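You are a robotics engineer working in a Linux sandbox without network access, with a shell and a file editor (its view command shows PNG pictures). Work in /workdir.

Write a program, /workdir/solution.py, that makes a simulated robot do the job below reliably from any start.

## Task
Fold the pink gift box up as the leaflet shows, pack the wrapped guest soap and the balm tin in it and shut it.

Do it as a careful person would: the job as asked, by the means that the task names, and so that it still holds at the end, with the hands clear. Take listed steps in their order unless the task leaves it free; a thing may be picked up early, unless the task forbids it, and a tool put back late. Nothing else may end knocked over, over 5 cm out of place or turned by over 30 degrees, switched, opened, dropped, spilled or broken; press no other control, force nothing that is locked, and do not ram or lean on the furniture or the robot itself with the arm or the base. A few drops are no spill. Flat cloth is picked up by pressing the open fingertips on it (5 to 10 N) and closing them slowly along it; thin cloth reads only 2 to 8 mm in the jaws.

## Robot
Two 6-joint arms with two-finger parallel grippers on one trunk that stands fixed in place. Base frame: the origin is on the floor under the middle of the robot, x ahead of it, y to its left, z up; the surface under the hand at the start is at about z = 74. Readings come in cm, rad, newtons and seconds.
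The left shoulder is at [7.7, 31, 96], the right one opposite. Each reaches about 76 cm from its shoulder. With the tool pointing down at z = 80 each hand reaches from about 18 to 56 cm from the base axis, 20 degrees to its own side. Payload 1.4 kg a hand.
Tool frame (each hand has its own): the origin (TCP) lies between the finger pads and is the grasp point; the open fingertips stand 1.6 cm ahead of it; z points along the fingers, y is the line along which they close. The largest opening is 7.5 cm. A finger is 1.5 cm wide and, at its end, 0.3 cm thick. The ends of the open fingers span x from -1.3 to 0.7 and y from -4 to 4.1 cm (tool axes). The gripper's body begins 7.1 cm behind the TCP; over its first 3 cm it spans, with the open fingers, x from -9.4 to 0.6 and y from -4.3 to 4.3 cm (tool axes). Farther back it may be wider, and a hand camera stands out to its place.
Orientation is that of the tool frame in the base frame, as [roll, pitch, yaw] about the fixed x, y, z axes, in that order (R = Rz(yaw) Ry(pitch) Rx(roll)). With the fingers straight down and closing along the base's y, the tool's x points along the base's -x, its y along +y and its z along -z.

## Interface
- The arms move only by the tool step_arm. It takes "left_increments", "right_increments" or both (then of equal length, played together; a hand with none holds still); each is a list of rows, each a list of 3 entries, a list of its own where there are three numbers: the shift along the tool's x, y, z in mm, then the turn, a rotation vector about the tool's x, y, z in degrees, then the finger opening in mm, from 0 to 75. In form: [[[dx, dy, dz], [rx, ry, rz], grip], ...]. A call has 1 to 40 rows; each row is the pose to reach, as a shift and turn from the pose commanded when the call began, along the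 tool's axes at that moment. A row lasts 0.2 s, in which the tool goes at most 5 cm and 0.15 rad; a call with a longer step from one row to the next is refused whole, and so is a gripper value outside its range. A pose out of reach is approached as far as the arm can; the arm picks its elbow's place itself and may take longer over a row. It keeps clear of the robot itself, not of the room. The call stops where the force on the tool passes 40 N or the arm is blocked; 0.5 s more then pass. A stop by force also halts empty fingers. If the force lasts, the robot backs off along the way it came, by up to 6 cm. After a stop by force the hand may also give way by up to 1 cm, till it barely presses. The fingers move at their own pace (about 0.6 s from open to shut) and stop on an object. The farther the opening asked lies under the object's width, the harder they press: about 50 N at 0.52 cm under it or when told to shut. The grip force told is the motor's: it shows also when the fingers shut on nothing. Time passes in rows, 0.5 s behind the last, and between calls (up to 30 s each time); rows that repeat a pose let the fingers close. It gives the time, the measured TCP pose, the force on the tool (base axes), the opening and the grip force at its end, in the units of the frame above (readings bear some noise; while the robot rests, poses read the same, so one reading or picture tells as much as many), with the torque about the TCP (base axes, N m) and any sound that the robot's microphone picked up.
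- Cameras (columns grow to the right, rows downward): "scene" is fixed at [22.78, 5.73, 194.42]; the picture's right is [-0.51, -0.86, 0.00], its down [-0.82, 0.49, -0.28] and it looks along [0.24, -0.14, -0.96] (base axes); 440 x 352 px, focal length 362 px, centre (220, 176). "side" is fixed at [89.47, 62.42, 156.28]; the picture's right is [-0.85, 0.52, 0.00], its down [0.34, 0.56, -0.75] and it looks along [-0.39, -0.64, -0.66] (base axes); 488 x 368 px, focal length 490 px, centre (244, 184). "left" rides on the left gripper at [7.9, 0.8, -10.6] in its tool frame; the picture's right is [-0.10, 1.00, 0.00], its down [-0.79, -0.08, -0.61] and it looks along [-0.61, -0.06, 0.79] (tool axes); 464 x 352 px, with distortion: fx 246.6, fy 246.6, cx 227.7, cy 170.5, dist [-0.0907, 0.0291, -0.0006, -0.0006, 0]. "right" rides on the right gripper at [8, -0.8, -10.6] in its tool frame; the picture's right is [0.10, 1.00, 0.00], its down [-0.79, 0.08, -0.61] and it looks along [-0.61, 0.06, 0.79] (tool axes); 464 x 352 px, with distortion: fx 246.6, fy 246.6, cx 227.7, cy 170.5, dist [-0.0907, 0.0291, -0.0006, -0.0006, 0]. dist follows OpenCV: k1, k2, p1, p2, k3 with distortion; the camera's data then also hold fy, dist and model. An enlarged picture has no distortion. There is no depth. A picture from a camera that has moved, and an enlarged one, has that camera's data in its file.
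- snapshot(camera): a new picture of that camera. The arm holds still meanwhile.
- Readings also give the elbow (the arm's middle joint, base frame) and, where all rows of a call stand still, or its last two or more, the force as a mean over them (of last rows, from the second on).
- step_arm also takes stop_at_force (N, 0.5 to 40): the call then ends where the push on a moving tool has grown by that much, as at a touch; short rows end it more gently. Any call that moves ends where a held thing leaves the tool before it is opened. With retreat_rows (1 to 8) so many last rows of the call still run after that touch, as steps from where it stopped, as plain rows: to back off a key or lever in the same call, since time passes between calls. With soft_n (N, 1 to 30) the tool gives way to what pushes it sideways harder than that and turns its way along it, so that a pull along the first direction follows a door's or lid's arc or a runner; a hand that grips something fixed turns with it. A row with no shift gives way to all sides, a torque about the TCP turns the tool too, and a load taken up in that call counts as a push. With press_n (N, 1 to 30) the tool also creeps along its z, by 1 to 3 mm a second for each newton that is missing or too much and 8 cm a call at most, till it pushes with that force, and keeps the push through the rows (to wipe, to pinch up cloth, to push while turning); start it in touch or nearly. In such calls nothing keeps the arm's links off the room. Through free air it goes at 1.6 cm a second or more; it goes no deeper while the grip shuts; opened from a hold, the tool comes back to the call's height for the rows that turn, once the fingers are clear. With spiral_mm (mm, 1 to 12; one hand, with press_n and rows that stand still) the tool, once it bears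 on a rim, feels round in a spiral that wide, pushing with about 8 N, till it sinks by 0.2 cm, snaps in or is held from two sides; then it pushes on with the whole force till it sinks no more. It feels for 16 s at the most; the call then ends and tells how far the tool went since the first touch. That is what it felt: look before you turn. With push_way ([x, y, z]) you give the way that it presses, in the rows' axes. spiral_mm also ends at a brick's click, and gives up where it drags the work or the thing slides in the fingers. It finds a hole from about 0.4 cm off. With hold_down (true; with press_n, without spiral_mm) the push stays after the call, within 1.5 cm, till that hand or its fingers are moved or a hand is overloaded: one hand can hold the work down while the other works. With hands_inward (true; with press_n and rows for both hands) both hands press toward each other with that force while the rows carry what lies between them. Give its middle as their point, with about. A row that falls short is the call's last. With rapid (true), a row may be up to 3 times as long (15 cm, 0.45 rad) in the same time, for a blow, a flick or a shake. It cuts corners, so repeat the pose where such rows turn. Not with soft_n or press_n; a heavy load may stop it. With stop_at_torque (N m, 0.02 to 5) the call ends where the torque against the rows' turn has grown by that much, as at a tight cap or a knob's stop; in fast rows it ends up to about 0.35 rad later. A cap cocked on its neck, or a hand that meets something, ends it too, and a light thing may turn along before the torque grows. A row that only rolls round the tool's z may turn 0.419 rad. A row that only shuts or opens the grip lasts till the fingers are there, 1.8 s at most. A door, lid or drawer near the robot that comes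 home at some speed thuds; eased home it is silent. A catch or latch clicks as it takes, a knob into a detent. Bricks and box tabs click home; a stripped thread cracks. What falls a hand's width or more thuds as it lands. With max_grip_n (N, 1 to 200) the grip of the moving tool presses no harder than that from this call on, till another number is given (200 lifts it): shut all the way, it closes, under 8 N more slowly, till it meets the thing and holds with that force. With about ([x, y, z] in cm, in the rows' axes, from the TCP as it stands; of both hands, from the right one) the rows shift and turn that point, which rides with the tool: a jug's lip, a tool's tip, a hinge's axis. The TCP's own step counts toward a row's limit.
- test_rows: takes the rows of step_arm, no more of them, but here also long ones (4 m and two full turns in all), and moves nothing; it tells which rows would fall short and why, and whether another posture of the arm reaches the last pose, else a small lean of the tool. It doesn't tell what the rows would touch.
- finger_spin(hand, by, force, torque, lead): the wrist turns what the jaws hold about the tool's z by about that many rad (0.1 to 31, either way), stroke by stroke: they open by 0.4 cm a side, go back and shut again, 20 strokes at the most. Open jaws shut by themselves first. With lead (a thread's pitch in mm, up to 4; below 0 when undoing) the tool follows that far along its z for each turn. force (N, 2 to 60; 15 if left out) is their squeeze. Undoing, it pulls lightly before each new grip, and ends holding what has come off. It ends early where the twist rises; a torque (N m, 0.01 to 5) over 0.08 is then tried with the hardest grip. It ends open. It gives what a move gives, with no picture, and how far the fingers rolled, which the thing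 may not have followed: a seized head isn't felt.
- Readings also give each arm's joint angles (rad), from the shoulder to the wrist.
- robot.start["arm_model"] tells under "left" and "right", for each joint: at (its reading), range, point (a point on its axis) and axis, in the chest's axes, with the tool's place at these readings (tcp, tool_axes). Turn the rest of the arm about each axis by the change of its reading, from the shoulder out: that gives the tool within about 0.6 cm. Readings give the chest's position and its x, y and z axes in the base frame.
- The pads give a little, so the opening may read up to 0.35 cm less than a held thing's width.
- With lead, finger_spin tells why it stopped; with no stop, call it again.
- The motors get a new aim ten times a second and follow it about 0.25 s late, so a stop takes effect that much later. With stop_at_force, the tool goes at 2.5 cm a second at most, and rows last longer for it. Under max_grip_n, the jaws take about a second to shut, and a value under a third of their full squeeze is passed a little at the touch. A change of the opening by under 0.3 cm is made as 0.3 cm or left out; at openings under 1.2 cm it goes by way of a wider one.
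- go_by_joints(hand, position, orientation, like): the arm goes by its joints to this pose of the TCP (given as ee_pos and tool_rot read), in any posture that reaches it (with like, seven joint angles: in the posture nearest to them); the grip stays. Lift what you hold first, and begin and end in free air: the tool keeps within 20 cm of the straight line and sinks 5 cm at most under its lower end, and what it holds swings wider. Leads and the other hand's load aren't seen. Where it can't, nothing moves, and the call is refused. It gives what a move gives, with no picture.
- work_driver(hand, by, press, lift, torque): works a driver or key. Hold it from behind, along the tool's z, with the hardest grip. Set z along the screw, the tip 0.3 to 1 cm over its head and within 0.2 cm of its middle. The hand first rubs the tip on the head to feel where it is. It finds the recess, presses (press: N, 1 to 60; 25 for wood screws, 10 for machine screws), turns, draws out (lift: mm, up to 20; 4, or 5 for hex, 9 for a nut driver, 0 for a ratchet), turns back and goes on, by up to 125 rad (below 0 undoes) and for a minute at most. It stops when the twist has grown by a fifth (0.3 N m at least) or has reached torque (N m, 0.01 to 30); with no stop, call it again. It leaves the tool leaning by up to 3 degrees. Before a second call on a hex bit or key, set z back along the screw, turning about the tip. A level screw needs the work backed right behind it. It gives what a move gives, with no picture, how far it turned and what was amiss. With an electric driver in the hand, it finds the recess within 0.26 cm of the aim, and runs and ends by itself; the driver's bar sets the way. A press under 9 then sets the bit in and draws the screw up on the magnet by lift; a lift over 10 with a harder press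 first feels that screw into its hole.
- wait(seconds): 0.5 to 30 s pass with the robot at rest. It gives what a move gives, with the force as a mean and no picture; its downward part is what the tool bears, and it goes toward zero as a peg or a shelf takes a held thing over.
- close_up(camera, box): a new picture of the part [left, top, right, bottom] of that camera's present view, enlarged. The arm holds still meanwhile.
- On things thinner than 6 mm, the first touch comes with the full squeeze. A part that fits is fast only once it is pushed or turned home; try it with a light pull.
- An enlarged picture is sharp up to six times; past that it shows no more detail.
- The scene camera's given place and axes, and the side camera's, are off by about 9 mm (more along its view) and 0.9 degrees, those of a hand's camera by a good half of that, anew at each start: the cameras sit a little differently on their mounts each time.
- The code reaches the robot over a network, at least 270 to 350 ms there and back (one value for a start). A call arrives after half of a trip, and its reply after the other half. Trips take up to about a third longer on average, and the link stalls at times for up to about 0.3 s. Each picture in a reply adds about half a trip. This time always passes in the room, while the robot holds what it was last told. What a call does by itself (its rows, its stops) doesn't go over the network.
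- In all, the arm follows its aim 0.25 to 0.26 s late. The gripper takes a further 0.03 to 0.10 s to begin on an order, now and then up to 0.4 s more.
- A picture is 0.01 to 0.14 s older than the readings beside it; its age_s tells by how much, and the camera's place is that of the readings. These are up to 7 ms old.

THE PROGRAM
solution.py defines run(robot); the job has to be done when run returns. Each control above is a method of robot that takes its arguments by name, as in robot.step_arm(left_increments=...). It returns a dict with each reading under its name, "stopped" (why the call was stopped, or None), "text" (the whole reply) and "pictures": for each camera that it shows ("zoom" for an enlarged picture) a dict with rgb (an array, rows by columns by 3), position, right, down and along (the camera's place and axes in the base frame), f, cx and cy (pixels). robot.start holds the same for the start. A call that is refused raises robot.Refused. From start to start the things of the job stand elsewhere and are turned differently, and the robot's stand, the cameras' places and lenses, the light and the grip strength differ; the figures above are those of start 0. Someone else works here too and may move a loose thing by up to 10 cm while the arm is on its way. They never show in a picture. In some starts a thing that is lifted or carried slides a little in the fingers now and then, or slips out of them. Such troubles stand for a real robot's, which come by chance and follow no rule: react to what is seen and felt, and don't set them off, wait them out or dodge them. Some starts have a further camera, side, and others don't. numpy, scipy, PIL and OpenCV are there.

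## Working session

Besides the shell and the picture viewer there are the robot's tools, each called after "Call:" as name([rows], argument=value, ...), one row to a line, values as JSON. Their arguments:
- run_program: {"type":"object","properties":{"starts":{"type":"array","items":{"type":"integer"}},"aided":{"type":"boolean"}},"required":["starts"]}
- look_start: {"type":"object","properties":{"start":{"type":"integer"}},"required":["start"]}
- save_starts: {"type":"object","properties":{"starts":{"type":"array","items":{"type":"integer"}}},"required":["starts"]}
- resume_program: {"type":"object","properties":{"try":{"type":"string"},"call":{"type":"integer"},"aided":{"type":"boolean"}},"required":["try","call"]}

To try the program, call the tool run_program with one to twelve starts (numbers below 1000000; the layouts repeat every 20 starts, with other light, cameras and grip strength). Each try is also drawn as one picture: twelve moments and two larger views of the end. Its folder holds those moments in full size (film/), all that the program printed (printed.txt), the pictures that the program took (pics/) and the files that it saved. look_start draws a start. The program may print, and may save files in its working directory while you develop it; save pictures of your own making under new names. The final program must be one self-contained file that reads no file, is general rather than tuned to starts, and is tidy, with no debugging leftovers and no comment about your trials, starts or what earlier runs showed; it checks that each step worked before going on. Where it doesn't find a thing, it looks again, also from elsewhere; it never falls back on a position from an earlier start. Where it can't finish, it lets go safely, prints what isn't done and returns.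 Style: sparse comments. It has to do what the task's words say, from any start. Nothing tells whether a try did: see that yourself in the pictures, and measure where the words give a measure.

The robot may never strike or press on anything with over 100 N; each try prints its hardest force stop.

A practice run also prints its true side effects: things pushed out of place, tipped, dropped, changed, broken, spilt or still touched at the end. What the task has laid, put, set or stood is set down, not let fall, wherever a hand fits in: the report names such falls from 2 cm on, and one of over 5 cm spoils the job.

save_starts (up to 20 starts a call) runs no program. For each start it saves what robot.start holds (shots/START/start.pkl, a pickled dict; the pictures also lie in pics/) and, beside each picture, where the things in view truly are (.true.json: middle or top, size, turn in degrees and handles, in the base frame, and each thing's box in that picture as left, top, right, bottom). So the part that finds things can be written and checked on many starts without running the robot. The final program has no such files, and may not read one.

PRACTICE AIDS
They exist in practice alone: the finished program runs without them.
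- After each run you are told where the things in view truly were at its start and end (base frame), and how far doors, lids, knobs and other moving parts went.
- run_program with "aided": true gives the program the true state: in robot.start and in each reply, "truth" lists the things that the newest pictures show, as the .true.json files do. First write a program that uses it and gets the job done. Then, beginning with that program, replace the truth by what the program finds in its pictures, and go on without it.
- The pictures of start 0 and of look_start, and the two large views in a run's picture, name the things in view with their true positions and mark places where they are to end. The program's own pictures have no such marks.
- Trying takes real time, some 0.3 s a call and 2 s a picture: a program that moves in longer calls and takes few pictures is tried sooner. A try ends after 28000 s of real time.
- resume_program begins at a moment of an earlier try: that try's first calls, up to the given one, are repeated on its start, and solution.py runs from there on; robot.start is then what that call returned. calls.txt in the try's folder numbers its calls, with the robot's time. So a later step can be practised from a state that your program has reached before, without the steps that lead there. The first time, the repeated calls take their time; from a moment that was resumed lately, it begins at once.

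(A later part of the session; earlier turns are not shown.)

```bash
cd /workdir && cat src/50_rig.py
```

```text
def hand_points(width):
    parts = hand_hulls(width)
    return np.concatenate([np.unique((p[:, None] + p[None]).reshape(-1, 3) / 2, axis=0) for p in parts])


HAND = hand_points(7.5)


def beam_gap(poses):
    """The room between hands at these poses and the beam or what stands on it."""
    points = np.einsum('...ij,nj->...ni', poses[..., :3, :3], HAND) + poses[..., None, :3, 3]
    points[..., 1] = abs(points[..., 1])
    return np.min([norm(np.maximum(0, np.maximum(block.min(0) - points, points - block.max(0))), axis=-1).min(-1)
                   for block in (BEAM, SHOULDER, MAST)], 0)


def row_count(A, B, pace, turn):
    way = twist(inv(A) @ B)
    return max(norm(way[:3]) / pace, np.degrees(norm(way[3:])) / turn)


def lowest(T):
    return apply(T, HAND)[:, 2].min() - TABLE


class Rig:
    """Moves the arms and takes pictures, allowing for the errors of arms and cameras."""

    def __init__(self, robot):
        self.robot = robot
        self.left, self.right = self.arms = Arm(robot.start, 'left'), Arm(robot.start, 'right')
        scene = robot.start['pictures']['scene']
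        self.scene_picture, self.scene_pose = scene, camera_pose(scene)
        self.heard = self.stopped = ''

    def other(self, arm):
        return self.right if arm is self.left else self.left

    def play(self, rows, free=False, **options):
        """Runs a row of steps with each arm; False if the motion was cut short."""
        orders = {arm: [(arm.aim, arm.step.grip)] for arm in rows}
        for i in range(max(len(steps) for steps in rows.values())):
            steps = {arm: r[min(i, len(r) - 1)] for arm, r in rows.items()}
            ends = {arm: (orders[arm][-1][0], arm.order(step)) for arm, step in steps.items()}
            count = int(max(row_count(*e, 4.7, 8.2) for e in ends.values())) + 1
            for arm, step in steps.items():
                orders[arm] += [(blend(*ends[arm], (n + 1) / count), step.grip) for n in range(count)]
                arm.step = step
        for first in range(1, len(orders[arm]), 40):
            arguments = dict(options)
            for arm, all_rows in orders.items():
                part = all_rows[first:first + 40]
                ways = [(twist(inv(arm.aim) @ T), grip) for T, grip in part]
                arguments[arm.name + '_increments'] = [
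                    [(10 * w[:3]).tolist(), np.degrees(w[3:]).tolist(), float(np.clip(10 * grip, 0, 75))]
                    for w, grip in ways]
                arm.aim = part[-1][0]
            reply = self.robot.step_arm(**arguments)
            self.heard, self.stopped = self.heard + reply['text'], reply['stopped'] or ''
            for arm in self.arms:
                arm.note(reply)
            if reply['stopped'] or 'out of reach' in reply['text']:
                for arm in orders:
                    arm.forget_aim()
                return False
        for arm in orders if free else ():
            arm.aim = blend(arm.aim, arm.read, 0.6)
        return True

    def move(self, paths, pace=2.0, turn=6.0, hold=1, **options):
        """Takes each hand through its steps on straight lines, in time with the other hand."""
        rows = {arm: [arm.step] for arm in paths}
        for i in range(max(len(path) for path in paths.values())):
            legs = {}
            for arm, path in paths.items():
                a, b = rows[arm][-1], path[min(i, len(path) - 1)]
                legs[arm] = a, Step(b.pose, a.grip if b.grip is None else b.grip, b.force, b.torque)
            count = int(max(max(row_count(a.pose, b.pose, pace, turn), norm(a.force - b.force) / 2.5)
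                            for a, b in legs.values())) + 1
            for arm, (a, b) in legs.items():
                rows[arm] += [a.toward(b, (n + 1) / count) for n in range(count)]
        return self.play({arm: r[1:] + r[-1:] * hold for arm, r in rows.items()}, **options)

    def route(self, arm, goal, clear):
        """Poses that lead through the air to the goal, with the hand that high over the table on the way."""
        def raised(T, height):
            best = T
            for rise in np.arange(1, height - lowest(T) + 1):
                for back in range(12):
                    inward = (arm.shoulder - T[:3, 3]) * (1, 1, 0)
                    higher = shift(*(inward / norm(inward) * back + (0, 0, rise))) @ T
                    if arm.joints(higher)[1] > 0.02:
                        best = higher
                        break
            return best

        start = arm.step.pose
        for height in np.arange(clear, 36, 3):
            a, b = raised(start, height), raised(goal, height)
            qa, qb = arm.joints(a)[0], arm.joints(b)[0]
            across = [arm.chain(qa + t * (qb - qa))[0] @ TIP for t in np.linspace(0, 1, 9)[1:-1]]
            ends = min(beam_gap(start), beam_gap(goal), 2.5)
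            if beam_gap(np.array(across)).min() >= ends and min(map(lowest, across)) > clear - 2:
                break
        return [a, *across, b, goal]

    def travel(self, goals, clear=10.0):
        """Brings each hand to its step by way of the given height."""
        for _ in range(2):
            rows = {}
            for arm, goal in goals.items():
                poses = [arm.step.pose, *self.route(arm, goal.pose, clear)]
                time = np.cumsum([0] + [row_count(A, B, 3.8, 7) + 1e-6 for A, B in zip(poses, poses[1:])])
                marks = np.interp(np.linspace(0, time[-1], int(time[-1]) + 2)[1:-1], time, np.arange(len(time)))
                rows[arm] = [Step(blend(poses[int(m)], poses[int(m) + 1], m % 1), goal.grip if m > 1 else arm.step.grip)
                             for m in marks] + [goal] * 3
            if self.play(rows, free=True):
                return
        raise Trouble('an arm could not get where it was sent')

    def look(self, arm):
        view = View(self.robot.snapshot(camera=arm.name)['pictures'][arm.name], arm.camera())
        view.hide(arm.hulls(own_view=True) + self.other(arm).hulls() + [BEAM])
        return view

    def look_down(self, centre=None, size=50.0):
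        """A view from the scene camera, enlarged to that size around a point."""
        if centre is None:
            picture = self.robot.snapshot(camera='scene')['pictures']['scene']
        else:
            whole = View(self.scene_picture, self.scene_pose)
            frame = np.array([whole.w, whole.h])
            half = frame / 2 * min(1, whole.f * size / whole.depth(centre) / whole.h)
            middle = np.clip(whole.project(np.asarray(centre)), half, frame - half)
            picture = self.robot.close_up(camera='scene', box=[*map(float, middle - half), *map(float, middle + half)])
            picture = picture['pictures']['zoom']
        view = View(picture, self.scene_pose)
        view.hide(self.left.hulls() + self.right.hulls() + [BEAM], 2)
        return view

    def rest_pose(self, arm):
        return Step(pose(rz(20 * arm.side) @ ry(-20) @ DOWN, (33, 48 * arm.side, TABLE + 20)), 7.5)

    def rest(self, *arms, clear=10.0):
        self.travel({arm: self.rest_pose(arm) for arm in arms or self.arms}, clear)


class Calibration:
    """Learns the errors of both arms and all cameras from pictures of the flat blank and of the fingertips."""

    def __init__(self, rig):
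        self.rig, self.sights, self.tips = rig, [], []
        self.scene_start = camera_pose(rig.scene_picture)

    def run(self):
        """Returns the blank's place, or None if the blank was not seen well or did not stay there."""
        rig = self.rig
        self.blank, score = find_blank(rig.look_down())
        centre = apply(box_axes(self.blank), (4, 0, 0))
        if score < 0.4 or not self.sight(None, rig.look_down(centre, 56)):
            return None
        for arm in rig.right, rig.left:
            good = 0
            for goal in self.viewpoints(arm, centre):
                rig.travel({arm: Step(goal, 7.5)}, 7)
                if self.sight(arm, rig.look(arm)):
                    good += 1
                    if good < 3 and self.has_moved(centre):
                        good = 0
                        break
                    if good == 1:
                        self.see_fingers(arm, goal)
                    if good < 3:
                        self.solve()
            rig.rest(arm)
            if good < 4 or self.has_moved(centre):
                return None
        return self.solve()

    def has_moved(self, centre):
        state = Tracker([self.rig.look_down(centre, 70)], self.blank, self.blank, []).run()
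        return (abs(place_of(state) - place_of(self.blank)) > (0.9, 0.9, 3)).any()

    def viewpoints(self, arm, centre):
        goals, k = [], -arm.side
        for yaw, tilt, lean, distance in ((10, 10, 0, 32), (0, 0, 20, 27), (0, 40, 10, 25), (45, 15, -10, 25),
                                          (90, 5, 10, 27), (90, 30, 15, 28), (60, 35, 20, 27)):
            R = rx(k * tilt) @ ry(-lean) @ rz(k * yaw) @ DOWN
            eye = pose(R) @ inv(TIP) @ arm.mount
            T = pose(R, centre - eye[:3, 3] - distance * eye[:3, 2])
            T = shift(z=max(0, 6 - lowest(T))) @ T
            moves = cuboid(range(-16, 17, 2), range(-24, 25, 2), range(0, 13, 3))
            poses = np.array([shift(*m) @ T for m in moves[np.argsort(norm(moves, axis=1))]])
            poses = poses[arm.joints(poses)[1] > 0.12]
            goals += [P for P in poses[:200] if beam_gap(P) > 3.5][:1]
        return goals

    def sight(self, arm, view):
        seen, _ = find_blank(view, self.blank)
        if sum(a is arm for a, *_ in self.sights) >= 2:
            seen = self.blank
        H = locate_camera(view, seen)
        if H is not None:
            scatter = inv(H) / 4 + np.diag([0.03] * 3 + [0.001] * 3) ** 2
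            posture = (arm.q, arm.loads(arm.q)) if arm else None
            self.sights.append((arm, posture, inv(view.T) @ box_axes(seen), np.linalg.cholesky(inv(scatter)).T))
        return H is not None

    def see_fingers(self, arm, goal):
        for grip, box, k in (7.5, [110, 110, 200, 190], -1), (7.5, [255, 110, 345, 190], 1), (0, [185, 110, 275, 190], 0):
            if grip != arm.step.grip:
                self.rig.move({arm: [Step(goal, grip)]}, hold=4)
            ray = fingertip_ray(self.rig.robot.close_up(camera=arm.name, box=box)['pictures']['zoom'])
            if ray is not None:
                self.tips.append((arm, (0.6, k * (arm.width / 2 + 0.13), 1.4), ray))

    def solve(self):
        """Fits all errors at once; returns the blank's place."""
        arms, blank = self.rig.arms, self.blank
        scatter = np.r_[ERROR_SPREAD, ERROR_SPREAD, [1.0] * 3, [0.016] * 3, 10, 10, 10]

        def unpack(x):
            x = x * scatter
            return (dict(zip(arms, x[:42].reshape(2, 21) + USUAL_ERROR)), self.scene_start @ nudge(x[42:48]),
                    {key: blank[key] + d for key, d in zip(('x', 'y', 'yaw'), x[48:])})

        def misfit(x):
            errors, scene, state = unpack(x)
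            to_box, parts = inv(box_axes(state)), [x]
            for arm, posture, box_seen, weight in self.sights:
                eye = scene
                if arm:
                    eye = arm.true_tool(posture[0], errors[arm], posture[1]) @ arm.mount @ nudge(errors[arm][15:])
                parts.append(weight @ twist(box_seen @ to_box @ eye))
            for arm, tip, ray in self.tips:
                p = apply(inv(arm.mount @ nudge(errors[arm][15:])), tip)
                parts.append((p[:2] / p[2] - ray) / 0.002)
            return np.concatenate(parts)

        fit = least_squares(misfit, np.zeros(len(scatter)), method='lm', max_nfev=4 * len(scatter), diff_step=None)
        errors, self.rig.scene_pose, self.blank = unpack(fit.x)
        for arm in arms:
            arm.error = errors[arm]
        self.misfit = np.sqrt(np.mean(fit.fun ** 2))
        return self.blank
```

```bash
cd /workdir && cat src/70_job.py
```

```text
# ---------------------------------------------------------------- handling the box


def paced(poses, grips, paces):
    """Steps along a row of poses, at a pace for each leg."""
    time = np.cumsum([0] + [row_count(A, B, pace, 7) + 1e-6 for A, B, pace in zip(poses, poses[1:], paces)])
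    marks = np.interp(np.linspace(0, time[-1], int(time[-1]) + 2)[1:], time, np.arange(len(time))) - 1e-9
    return [Step(blend(poses[int(m)], poses[int(m) + 1], m % 1), grips[int(m) + 1]) for m in marks]


class Task:
    """A hand's ways, and where, how hard and during how many of them the other hand holds the box down."""

    def __init__(self, worker, ways, spots=None, held=None, force=17.0):
        self.worker, self.ways, self.spots, self.held, self.force = worker, ways, spots, held, force


class Bench:
    """Knows the state of the box, moves it about and works on it with both hands."""

    def __init__(self, rig, blank, table):
        self.rig, self.table, self.holds = rig, table, {}
        self.state = self.seen = {**dict.fromkeys(NAMES[1:], 0.0), **blank}
        self.left, self.right = rig.arms
        self.left.table = self.right.table = table

    def hand(self, k):
        return self.left if k > 0 else self.right

    def expect(self, **changes):
        self.state = {**self.state, **changes}

    def at(self, place):
        return {**self.state, **dict(zip(PLACE, place))}

    def in_the_way(self, arm):
        other = self.rig.other(arm)
        return swept(other, [other.step])

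    def go(self, arm, goal):
        """Takes a hand through the air to a step."""
        for margin in 0.5, 1.5, 2.5:
            grip, others = min(arm.step.grip, goal.grip), self.in_the_way(arm) + (0, 0, 0, margin)
            leave, across, arrive = route(arm, arm.step, goal, grip, self.state, others)
            grips = [arm.step.grip] * len(leave) + [grip] * (len(across) - 1) + [goal.grip] * 2
            rows = paced(leave + across + arrive[:1], grips, [1.2] * (len(leave) - 1) + [3.2] * (len(across) + 1))
            if self.rig.play({arm: rows + rows[-1:] * 2}, free=True) and self.settle(arm, arrive[1:], goal):
                return
        raise Trouble('the %s arm could not get where it was sent' % arm.name)

    def settle(self, arm, poses, goal):
        for _ in range(3):
            if not poses and norm((arm.now() - goal.pose)[:3, 3]) < 0.3:
                break
            if not self.rig.move({arm: [Step(T, goal.grip) for T in poses or [goal.pose]]}, pace=1.2, free=True):
                return False
            poses = []
        return True

    def rest(self, *arms):
        for arm in arms:
            goal = self.rig.rest_pose(arm)
            if norm(goal.pose - arm.step.pose) > 1:
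                self.go(arm, goal)

    def go_first(self, arm, goal):
        """Takes a hand to a step, where need be after the other hand has made way."""
        if robot_room(arm, goal.pose[None], goal.grip, self.in_the_way(arm))[2] < 0.6:
            self.rest(self.rig.other(arm))
        self.go(arm, goal)

    def overhead(self, margin):
        points = np.concatenate(panel_corners(self.state) + panel_corners(self.seen))
        centre = (points.min(0) + points.max(0)) / 2
        return self.rig.look_down(centre, margin + 1.8 * norm(points - centre, axis=1).max())

    def track(self, views, free):
        """The state that the views show, and whether it explains them."""
        tracker = Tracker(views, self.seen, self.state, free, self.table)
        state = tracker.run()
        return state, tracker.misfit(state) < 0.07

    def loose(self):
        """The panels that may have moved since they were last seen."""
        return NAMES[1:]

    def observe(self):
        """Looks at the box from above and from both sides."""
        for margin in 25, 70, 40, 70:
            free = [name for name in self.loose() if abs(self.state[name] - self.seen[name]) > 8]
            glimpse, clear = self.track([self.overhead(margin)], free)
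            if clear or margin > 25:
                place = {key: glimpse[key] for key in PLACE}
                self.state, self.seen = {**self.state, **place}, {**self.seen, **place}
            points = np.concatenate(panel_corners(self.state) + panel_corners(self.seen))
            for arm in sorted(self.rig.arms, key=lambda arm: -arm.step.pose[2, 3]):
                self.watch(arm, points, -60 * arm.side)
            state, clear = self.track([self.overhead(10), *map(self.rig.look, self.rig.arms)], self.loose())
            if clear and (abs(place_of(state) - place_of(self.state)) < (6, 6, 25)).all():
                self.state = self.seen = state
                return
        raise Trouble('the box was not seen clearly')

    def watch(self, arm, points, heading, slope=42):
        self.go(arm, watch_step(arm, points, self.state, self.in_the_way(arm), self.rig.scene_pose[:3, 3], heading, slope))

    def has_moved(self, least=0.6):
        """Whether the box is seen from above to have left its place, which is then brought up to date."""
        state, _ = self.track([self.overhead(20)], [])
        if (abs(place_of(state) - place_of(self.state)) < least * np.array([1, 1, 4])).all():
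            return False
        self.state = self.seen = state
        return True

    def confirm(self):
        if self.has_moved():
            raise Trouble('the box has moved')

    def footing(self, places):
        """The room that the box leaves at each place to other things, to the robot and to the table's edge."""
        points = place_points(panel_frames(self.at((0, 0, 0))), RIM_PANEL, np.c_[RIM_UV, 0 * RIM_PANEL])[::5] - TABLE * UP
        axes = np.array([box_axes(self.at(place)) for place in places])
        points, floor = spread(axes, points), spread(axes, OUTLINES[0])
        return np.min([self.table.gap(points, 1.0).min(1) / 3, (points[..., 0].min(1) - 9) / 3,
                       block_gap(points, BEAM).min(1) / 2, (1 - self.table.outside(0, floor).max(1)) / 3], 0)

    def between(self, place):
        now = place_of(self.state)
        return [self.at(p) for p in np.linspace(now, place, 3 + int(abs(place[2] - now[2]) / 15))]

    def drag(self, place):
        """Slides the blank toward a place with a fingertip of each hand."""
        now = place_of(self.state)
        legs = np.ceil(abs(place[2] - now[2]) / 52)
        if legs > 1:
            stops = cuboid(range(28, 46, 2), range(-30, -5, 3), (now[2] + (place[2] - now[2]) / legs,))
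            room = [self.footing(np.r_[np.linspace(now, stop, 5)[1:], np.linspace(stop, place, 5)[1:]]) for stop in stops]
            place = stops[np.argmin(strain(np.transpose(room)) + 0.01 * np.sum((stops[:, :2] - (38, -21)) ** 2, 1))]
        states = self.between(place + (0, 0, np.clip(place[2] - now[2], -9, 9)))
        spots = np.array([(0, 19), (0, -19), (0, 12), (0, -12), (0, 0), (-9, 11), (-9, -11), (-9, 0),
                          (9, 11), (9, -11), (9, 0), (18, 4), (18, -4), (26, 0)])
        spots = spots[spots[:, 0] <= (0 if self.state['back'] > 5 else 30)]
        spots = spots[spots[:, 0] >= (0 if self.state['front'] > 5 else -30)]
        tracks = np.array([apply(box_axes(state), np.c_[spots, np.zeros(len(spots))]) for state in states])
        overhang = np.maximum(0, 2 + self.table.outside(0, tracks).max(0))
        awkward = [np.maximum(0, norm(tracks - arm.shoulder, axis=-1).max(0) - 60) + np.maximum(0, 27 - tracks[..., 0].min(0))
                   + 3 * overhang for arm in self.rig.arms]
        apart = tracks[:, :, None] - tracks[:, None]
        score = (2 * np.minimum(norm(apart[0], axis=-1), 26) + np.minimum(apart[..., 1].min(0), 16)
                 - 3 * (awkward[0][:, None] + awkward[1]))
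        best = (-np.inf, None)
        for pair in np.argsort(-score, axis=None)[:6]:
            paths, others, least = {}, None, np.inf
            for arm, i in zip(self.rig.arms, np.unravel_index(pair, score.shape)):
                paths[arm], room = choose(arm, drag_ways(states, spots[i]), others)
                others, least = swept(arm, paths[arm][::2]), min(least, room.min())
            best = max(best, (least, paths), key=lambda option: option[0])
            if least > 0.7:
                break
        self.go_first(self.left, best[1][self.left][0])
        self.go(self.right, best[1][self.right][0])
        self.confirm()
        self.state = self.at(place)
        self.must(best[1], pace=1.0)

    def carry(self, place):
        """Slides the box toward a place by its front wall, as far as one grip will do."""
        states = self.between(place)
        states[1:] = [{**state, 'front': 90} for state in states[1:]]
        poses = np.array([np.concatenate([wall_grips(state, v) for v in (-4, 0, 4)]) for state in states])
        options = []
        for arm in self.rig.arms:
            room = np.array([rooms(arm, p, 2.5, [state]) for p, state in zip(poses, states)])
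            room = np.minimum.accumulate(np.minimum(room, rooms(arm, off_wall(states[0]) @ poses[0], 2.5, states[:1])))
            worth = np.arange(len(states))[:, None] / len(states) - 3 * strain(room.transpose(1, 0, 2))
            n, i = np.unravel_index(np.argmax(worth[1:]), worth[1:].shape)
            options.append((worth[n + 1, i], arm, poses[:n + 2, i]))
        _, arm, poses = max(options, key=lambda option: option[0])
        self.rest(self.rig.other(arm))
        self.go(arm, Step(off_wall(self.state) @ poses[0], 2.5))
        self.confirm()
        self.must({arm: [Step(poses[0], 2.5)]}, pace=1.0)
        self.must({arm: [Step(poses[0], 0)]}, hold=4)
        self.state = states[len(poses) - 1]
        self.must({arm: [Step(T) for T in poses]}, pace=1.2, turn=4, hold=2)
        self.must({arm: [*[Step(poses[-1], 2.5)] * 4, Step(off_wall(self.state) @ poses[-1])]})

    def plan(self, task):
        """The worker's steps, the holder's step and the room that they leave."""
        steps, room = choose(task.worker, task.ways)
        if task.spots is None:
            return steps, None, room
        states = sorted((way.states[0] for way in task.ways[:task.held]), key=lambda state: sum(state.values()))
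        states = list({tuple(round(state[name] / 25) for name in NAMES[1:]): state for state in states}.values())
        holder, pinch = self.rig.other(task.worker), np.ndim(task.spots) == 1
        way, options = (pinch_way if pinch else hold_way)(states, task.spots, task.force), []
        for turn in range(3):
            if turn:
                steps, room = choose(task.worker, task.ways, swept(holder, [hold]), task.held)
            others = swept(task.worker, steps[:task.held])
            (hold,), hold_room = choose(holder, [way if pinch or not turn else varied(way, hold.pose)], others)
            options.append((steps, hold, np.r_[room, hold_room]))
            if hold_room.min() > 0.8:
                break
        return min(options, key=lambda option: strain(option[2].min(0)))

    def ease(self, tasks, place):
        """The least room that the tasks have with the box at a place."""
        return min((self.plan(task)[2] + (0, 0, 0.25, 0.5)).min() for task in tasks(self.at(place)))

    def station(self, tasks, usual):
        """A place near the usual one at which the tasks have room, and that room."""
        offsets = cuboid(range(-8, 9, 2), range(-12, 13, 3), range(-36, 37, 12))
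        places = usual + offsets
        cost = 0.12 * np.sum((offsets / (4, 6, 14)) ** 2, 1) + strain(self.footing(places)[None])
        keep = np.argsort(cost)[:220]
        places, cost = places[keep], cost[keep]
        moves = np.array([box_axes(self.at(place)) for place in places]) @ inv(box_axes(self.at(places[0])))
        for task in tasks(self.at(places[0])):
            steps = self.plan(task)[0][::3]
            room = robot_room(task.worker, (moves[:, None] @ [step.pose for step in steps]).reshape(-1, 4, 4), 4.0, None)
            cost += 0.3 * strain(room.reshape(3, len(places), -1).min(2))
        best = (-np.inf, None)
        for attempt in range(20):
            place = places[np.argmin(cost)]
            room = min(self.ease(tasks, place), self.footing([place])[0])
            best = max(best, (room - 0.02 * norm((place - usual) / (4, 6, 14)), place), key=lambda option: option[0])
            if room > 0.6 or attempt > 5 and best[0] > 0.28:
                break
            cost += np.exp(-np.sum(((places - place) / (3, 4, 14)) ** 2, 1)) * (1 + 100 * (places == place).all(1))
        return best

    def bring(self, tasks, usual):
        """Moves the box till the tasks have room."""
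        goal = None
        for _ in range(9):
            now = place_of(self.state)
            room = self.ease(tasks, now) if abs(now[2] - usual[2]) < 42 else -9
            if room > 0.5 and (abs(now - usual) < (9, 13, 12)).all():
                return
            if goal is None:
                best, goal = self.station(tasks, np.array(usual, float))
            if room > best - 0.15 or room > 0.5 and abs(now[2] - goal[2]) < 9 or (abs(now - goal) < (0.8, 1, 3)).all():
                return
            (self.carry if self.state['front'] > 50 else self.drag)(goal)
            self.observe()
        raise Trouble('the box could not be moved into reach')

    def must(self, paths, **options):
        """Moves the hands; card that slips out from between the fingers is no reason to stop."""
        for _ in range(3):
            if self.rig.move(paths, **options):
                return
            if 'left the tool' not in self.rig.stopped or 'max_grip_n' in options:
                break
            paths = {arm: path[-1:] for arm, path in paths.items()}
        raise Trouble('a move was cut short')

    def begin(self, task):
        """Plans a task, brings both hands to it and holds the box down; returns the worker's steps."""
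        holder = self.rig.other(task.worker)
        steps, hold, _ = self.plan(task)
        if np.ndim(task.spots) == 2:
            path = [Step(shift(z=2.5) @ hold.pose, 0), Step(hold.pose), hold]
            self.leave = path[1::-1]
        else:
            T = on_panel(self.state, 'front', 0, 0) @ inv(on_panel({**self.state, 'front': 89.3}, 'front', 0, 0)) @ hold.pose
            hold.grip = 0
            path = [Step(off_wall(self.state) @ T, 2.5), Step(T), *[Step(T, 0)] * 4, Step(hold.pose), hold]
            self.leave = [Step(hold.pose), *[Step(hold.pose, 2)] * 3, Step(shift(z=3.6) @ hold.pose)]
        self.go_first(holder, path[0])
        self.confirm()
        self.holds = {holder: hold}
        self.must({holder: path[1:]}, pace=0.8)
        if np.ndim(task.spots) == 1:
            self.expect(front=89.3)
        before = box_axes(self.state)
        if self.has_moved(0.3):
            steps = [step.placed(box_axes(self.state) @ inv(before)) for step in steps]
            if norm((box_axes(self.state) - before) * (15, 15, 0, 1)) > 4:
                raise Trouble('the box has moved')
        self.go(task.worker, steps[0])
        return steps[1:]

    def follow(self, worker, steps, pace=0.8, feel=False):
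        """Plays the worker's steps, and takes them back if it is held up; with feel, its push grows where it lags."""
        scale, trail = 1.0, [Step(worker.now(), worker.step.grip)]
        for step in steps:
            step = Step(step.pose, step.grip, scale * step.force, scale * step.torque)
            level = step.force * (1, 1, 0)
            brace = -level * max(0, 1 - 4 / (norm(level) + 1e-6))
            paths = {holder: [hold.push(brace, hold.pose[:3, 3])] for holder, hold in self.holds.items()}
            try:
                self.must({worker: [step], **paths}, pace=pace, hold=0)
                lag = (step.pose - worker.now())[:3, 3]
                if norm(lag) > 4.5 or worker.width > step.grip + 1.5:
                    raise Trouble('the %s hand was held up' % worker.name)
            except Trouble:
                self.state = {**self.seen, **{key: self.state[key] for key in PLACE}}
                self.rig.move({worker: [Step(worker.now(), worker.width + 0.2)] + trail[::-1]}, pace=pace)
                raise
            trail.append(Step(worker.now(), max(step.grip, worker.width)))
            if feel and norm(step.force) > 1:
                way = step.force / norm(step.force)
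                lead = (worker.told(step.pose, step.force, step.torque) - worker.told(step.pose, 0 * UP, 0 * UP))[:3, 3]
                scale = np.clip(scale + 0.5 * (lag @ way) / max(lead @ way, 1.5), 0.6, 1.4)

    def let_go(self):
        for holder in self.holds:
            self.must({holder: self.leave})
        self.holds = {}

    def work(self, task, feel=False, **result):
        steps = self.begin(task)
        self.expect(**result)
        self.follow(task.worker, steps, feel=feel)
        self.let_go()

    def back_off(self):
        """Takes both hands clear after a motion was cut short."""
        for holder in self.holds:
            self.rig.move({holder: self.leave})
        self.holds = {}
        for arm in self.rig.arms:
            grip = min(arm.width + 1.2, 7.5) if arm.width > arm.step.grip + 0.15 else arm.step.grip
            self.rig.play({arm: [Step(arm.now(), grip)] * 4})
            path = way_out(arm, arm.now(), grip, self.state, self.in_the_way(arm))
            self.rig.move({arm: [Step(T) for T in path]}, pace=1.0, hold=2, free=True)
```

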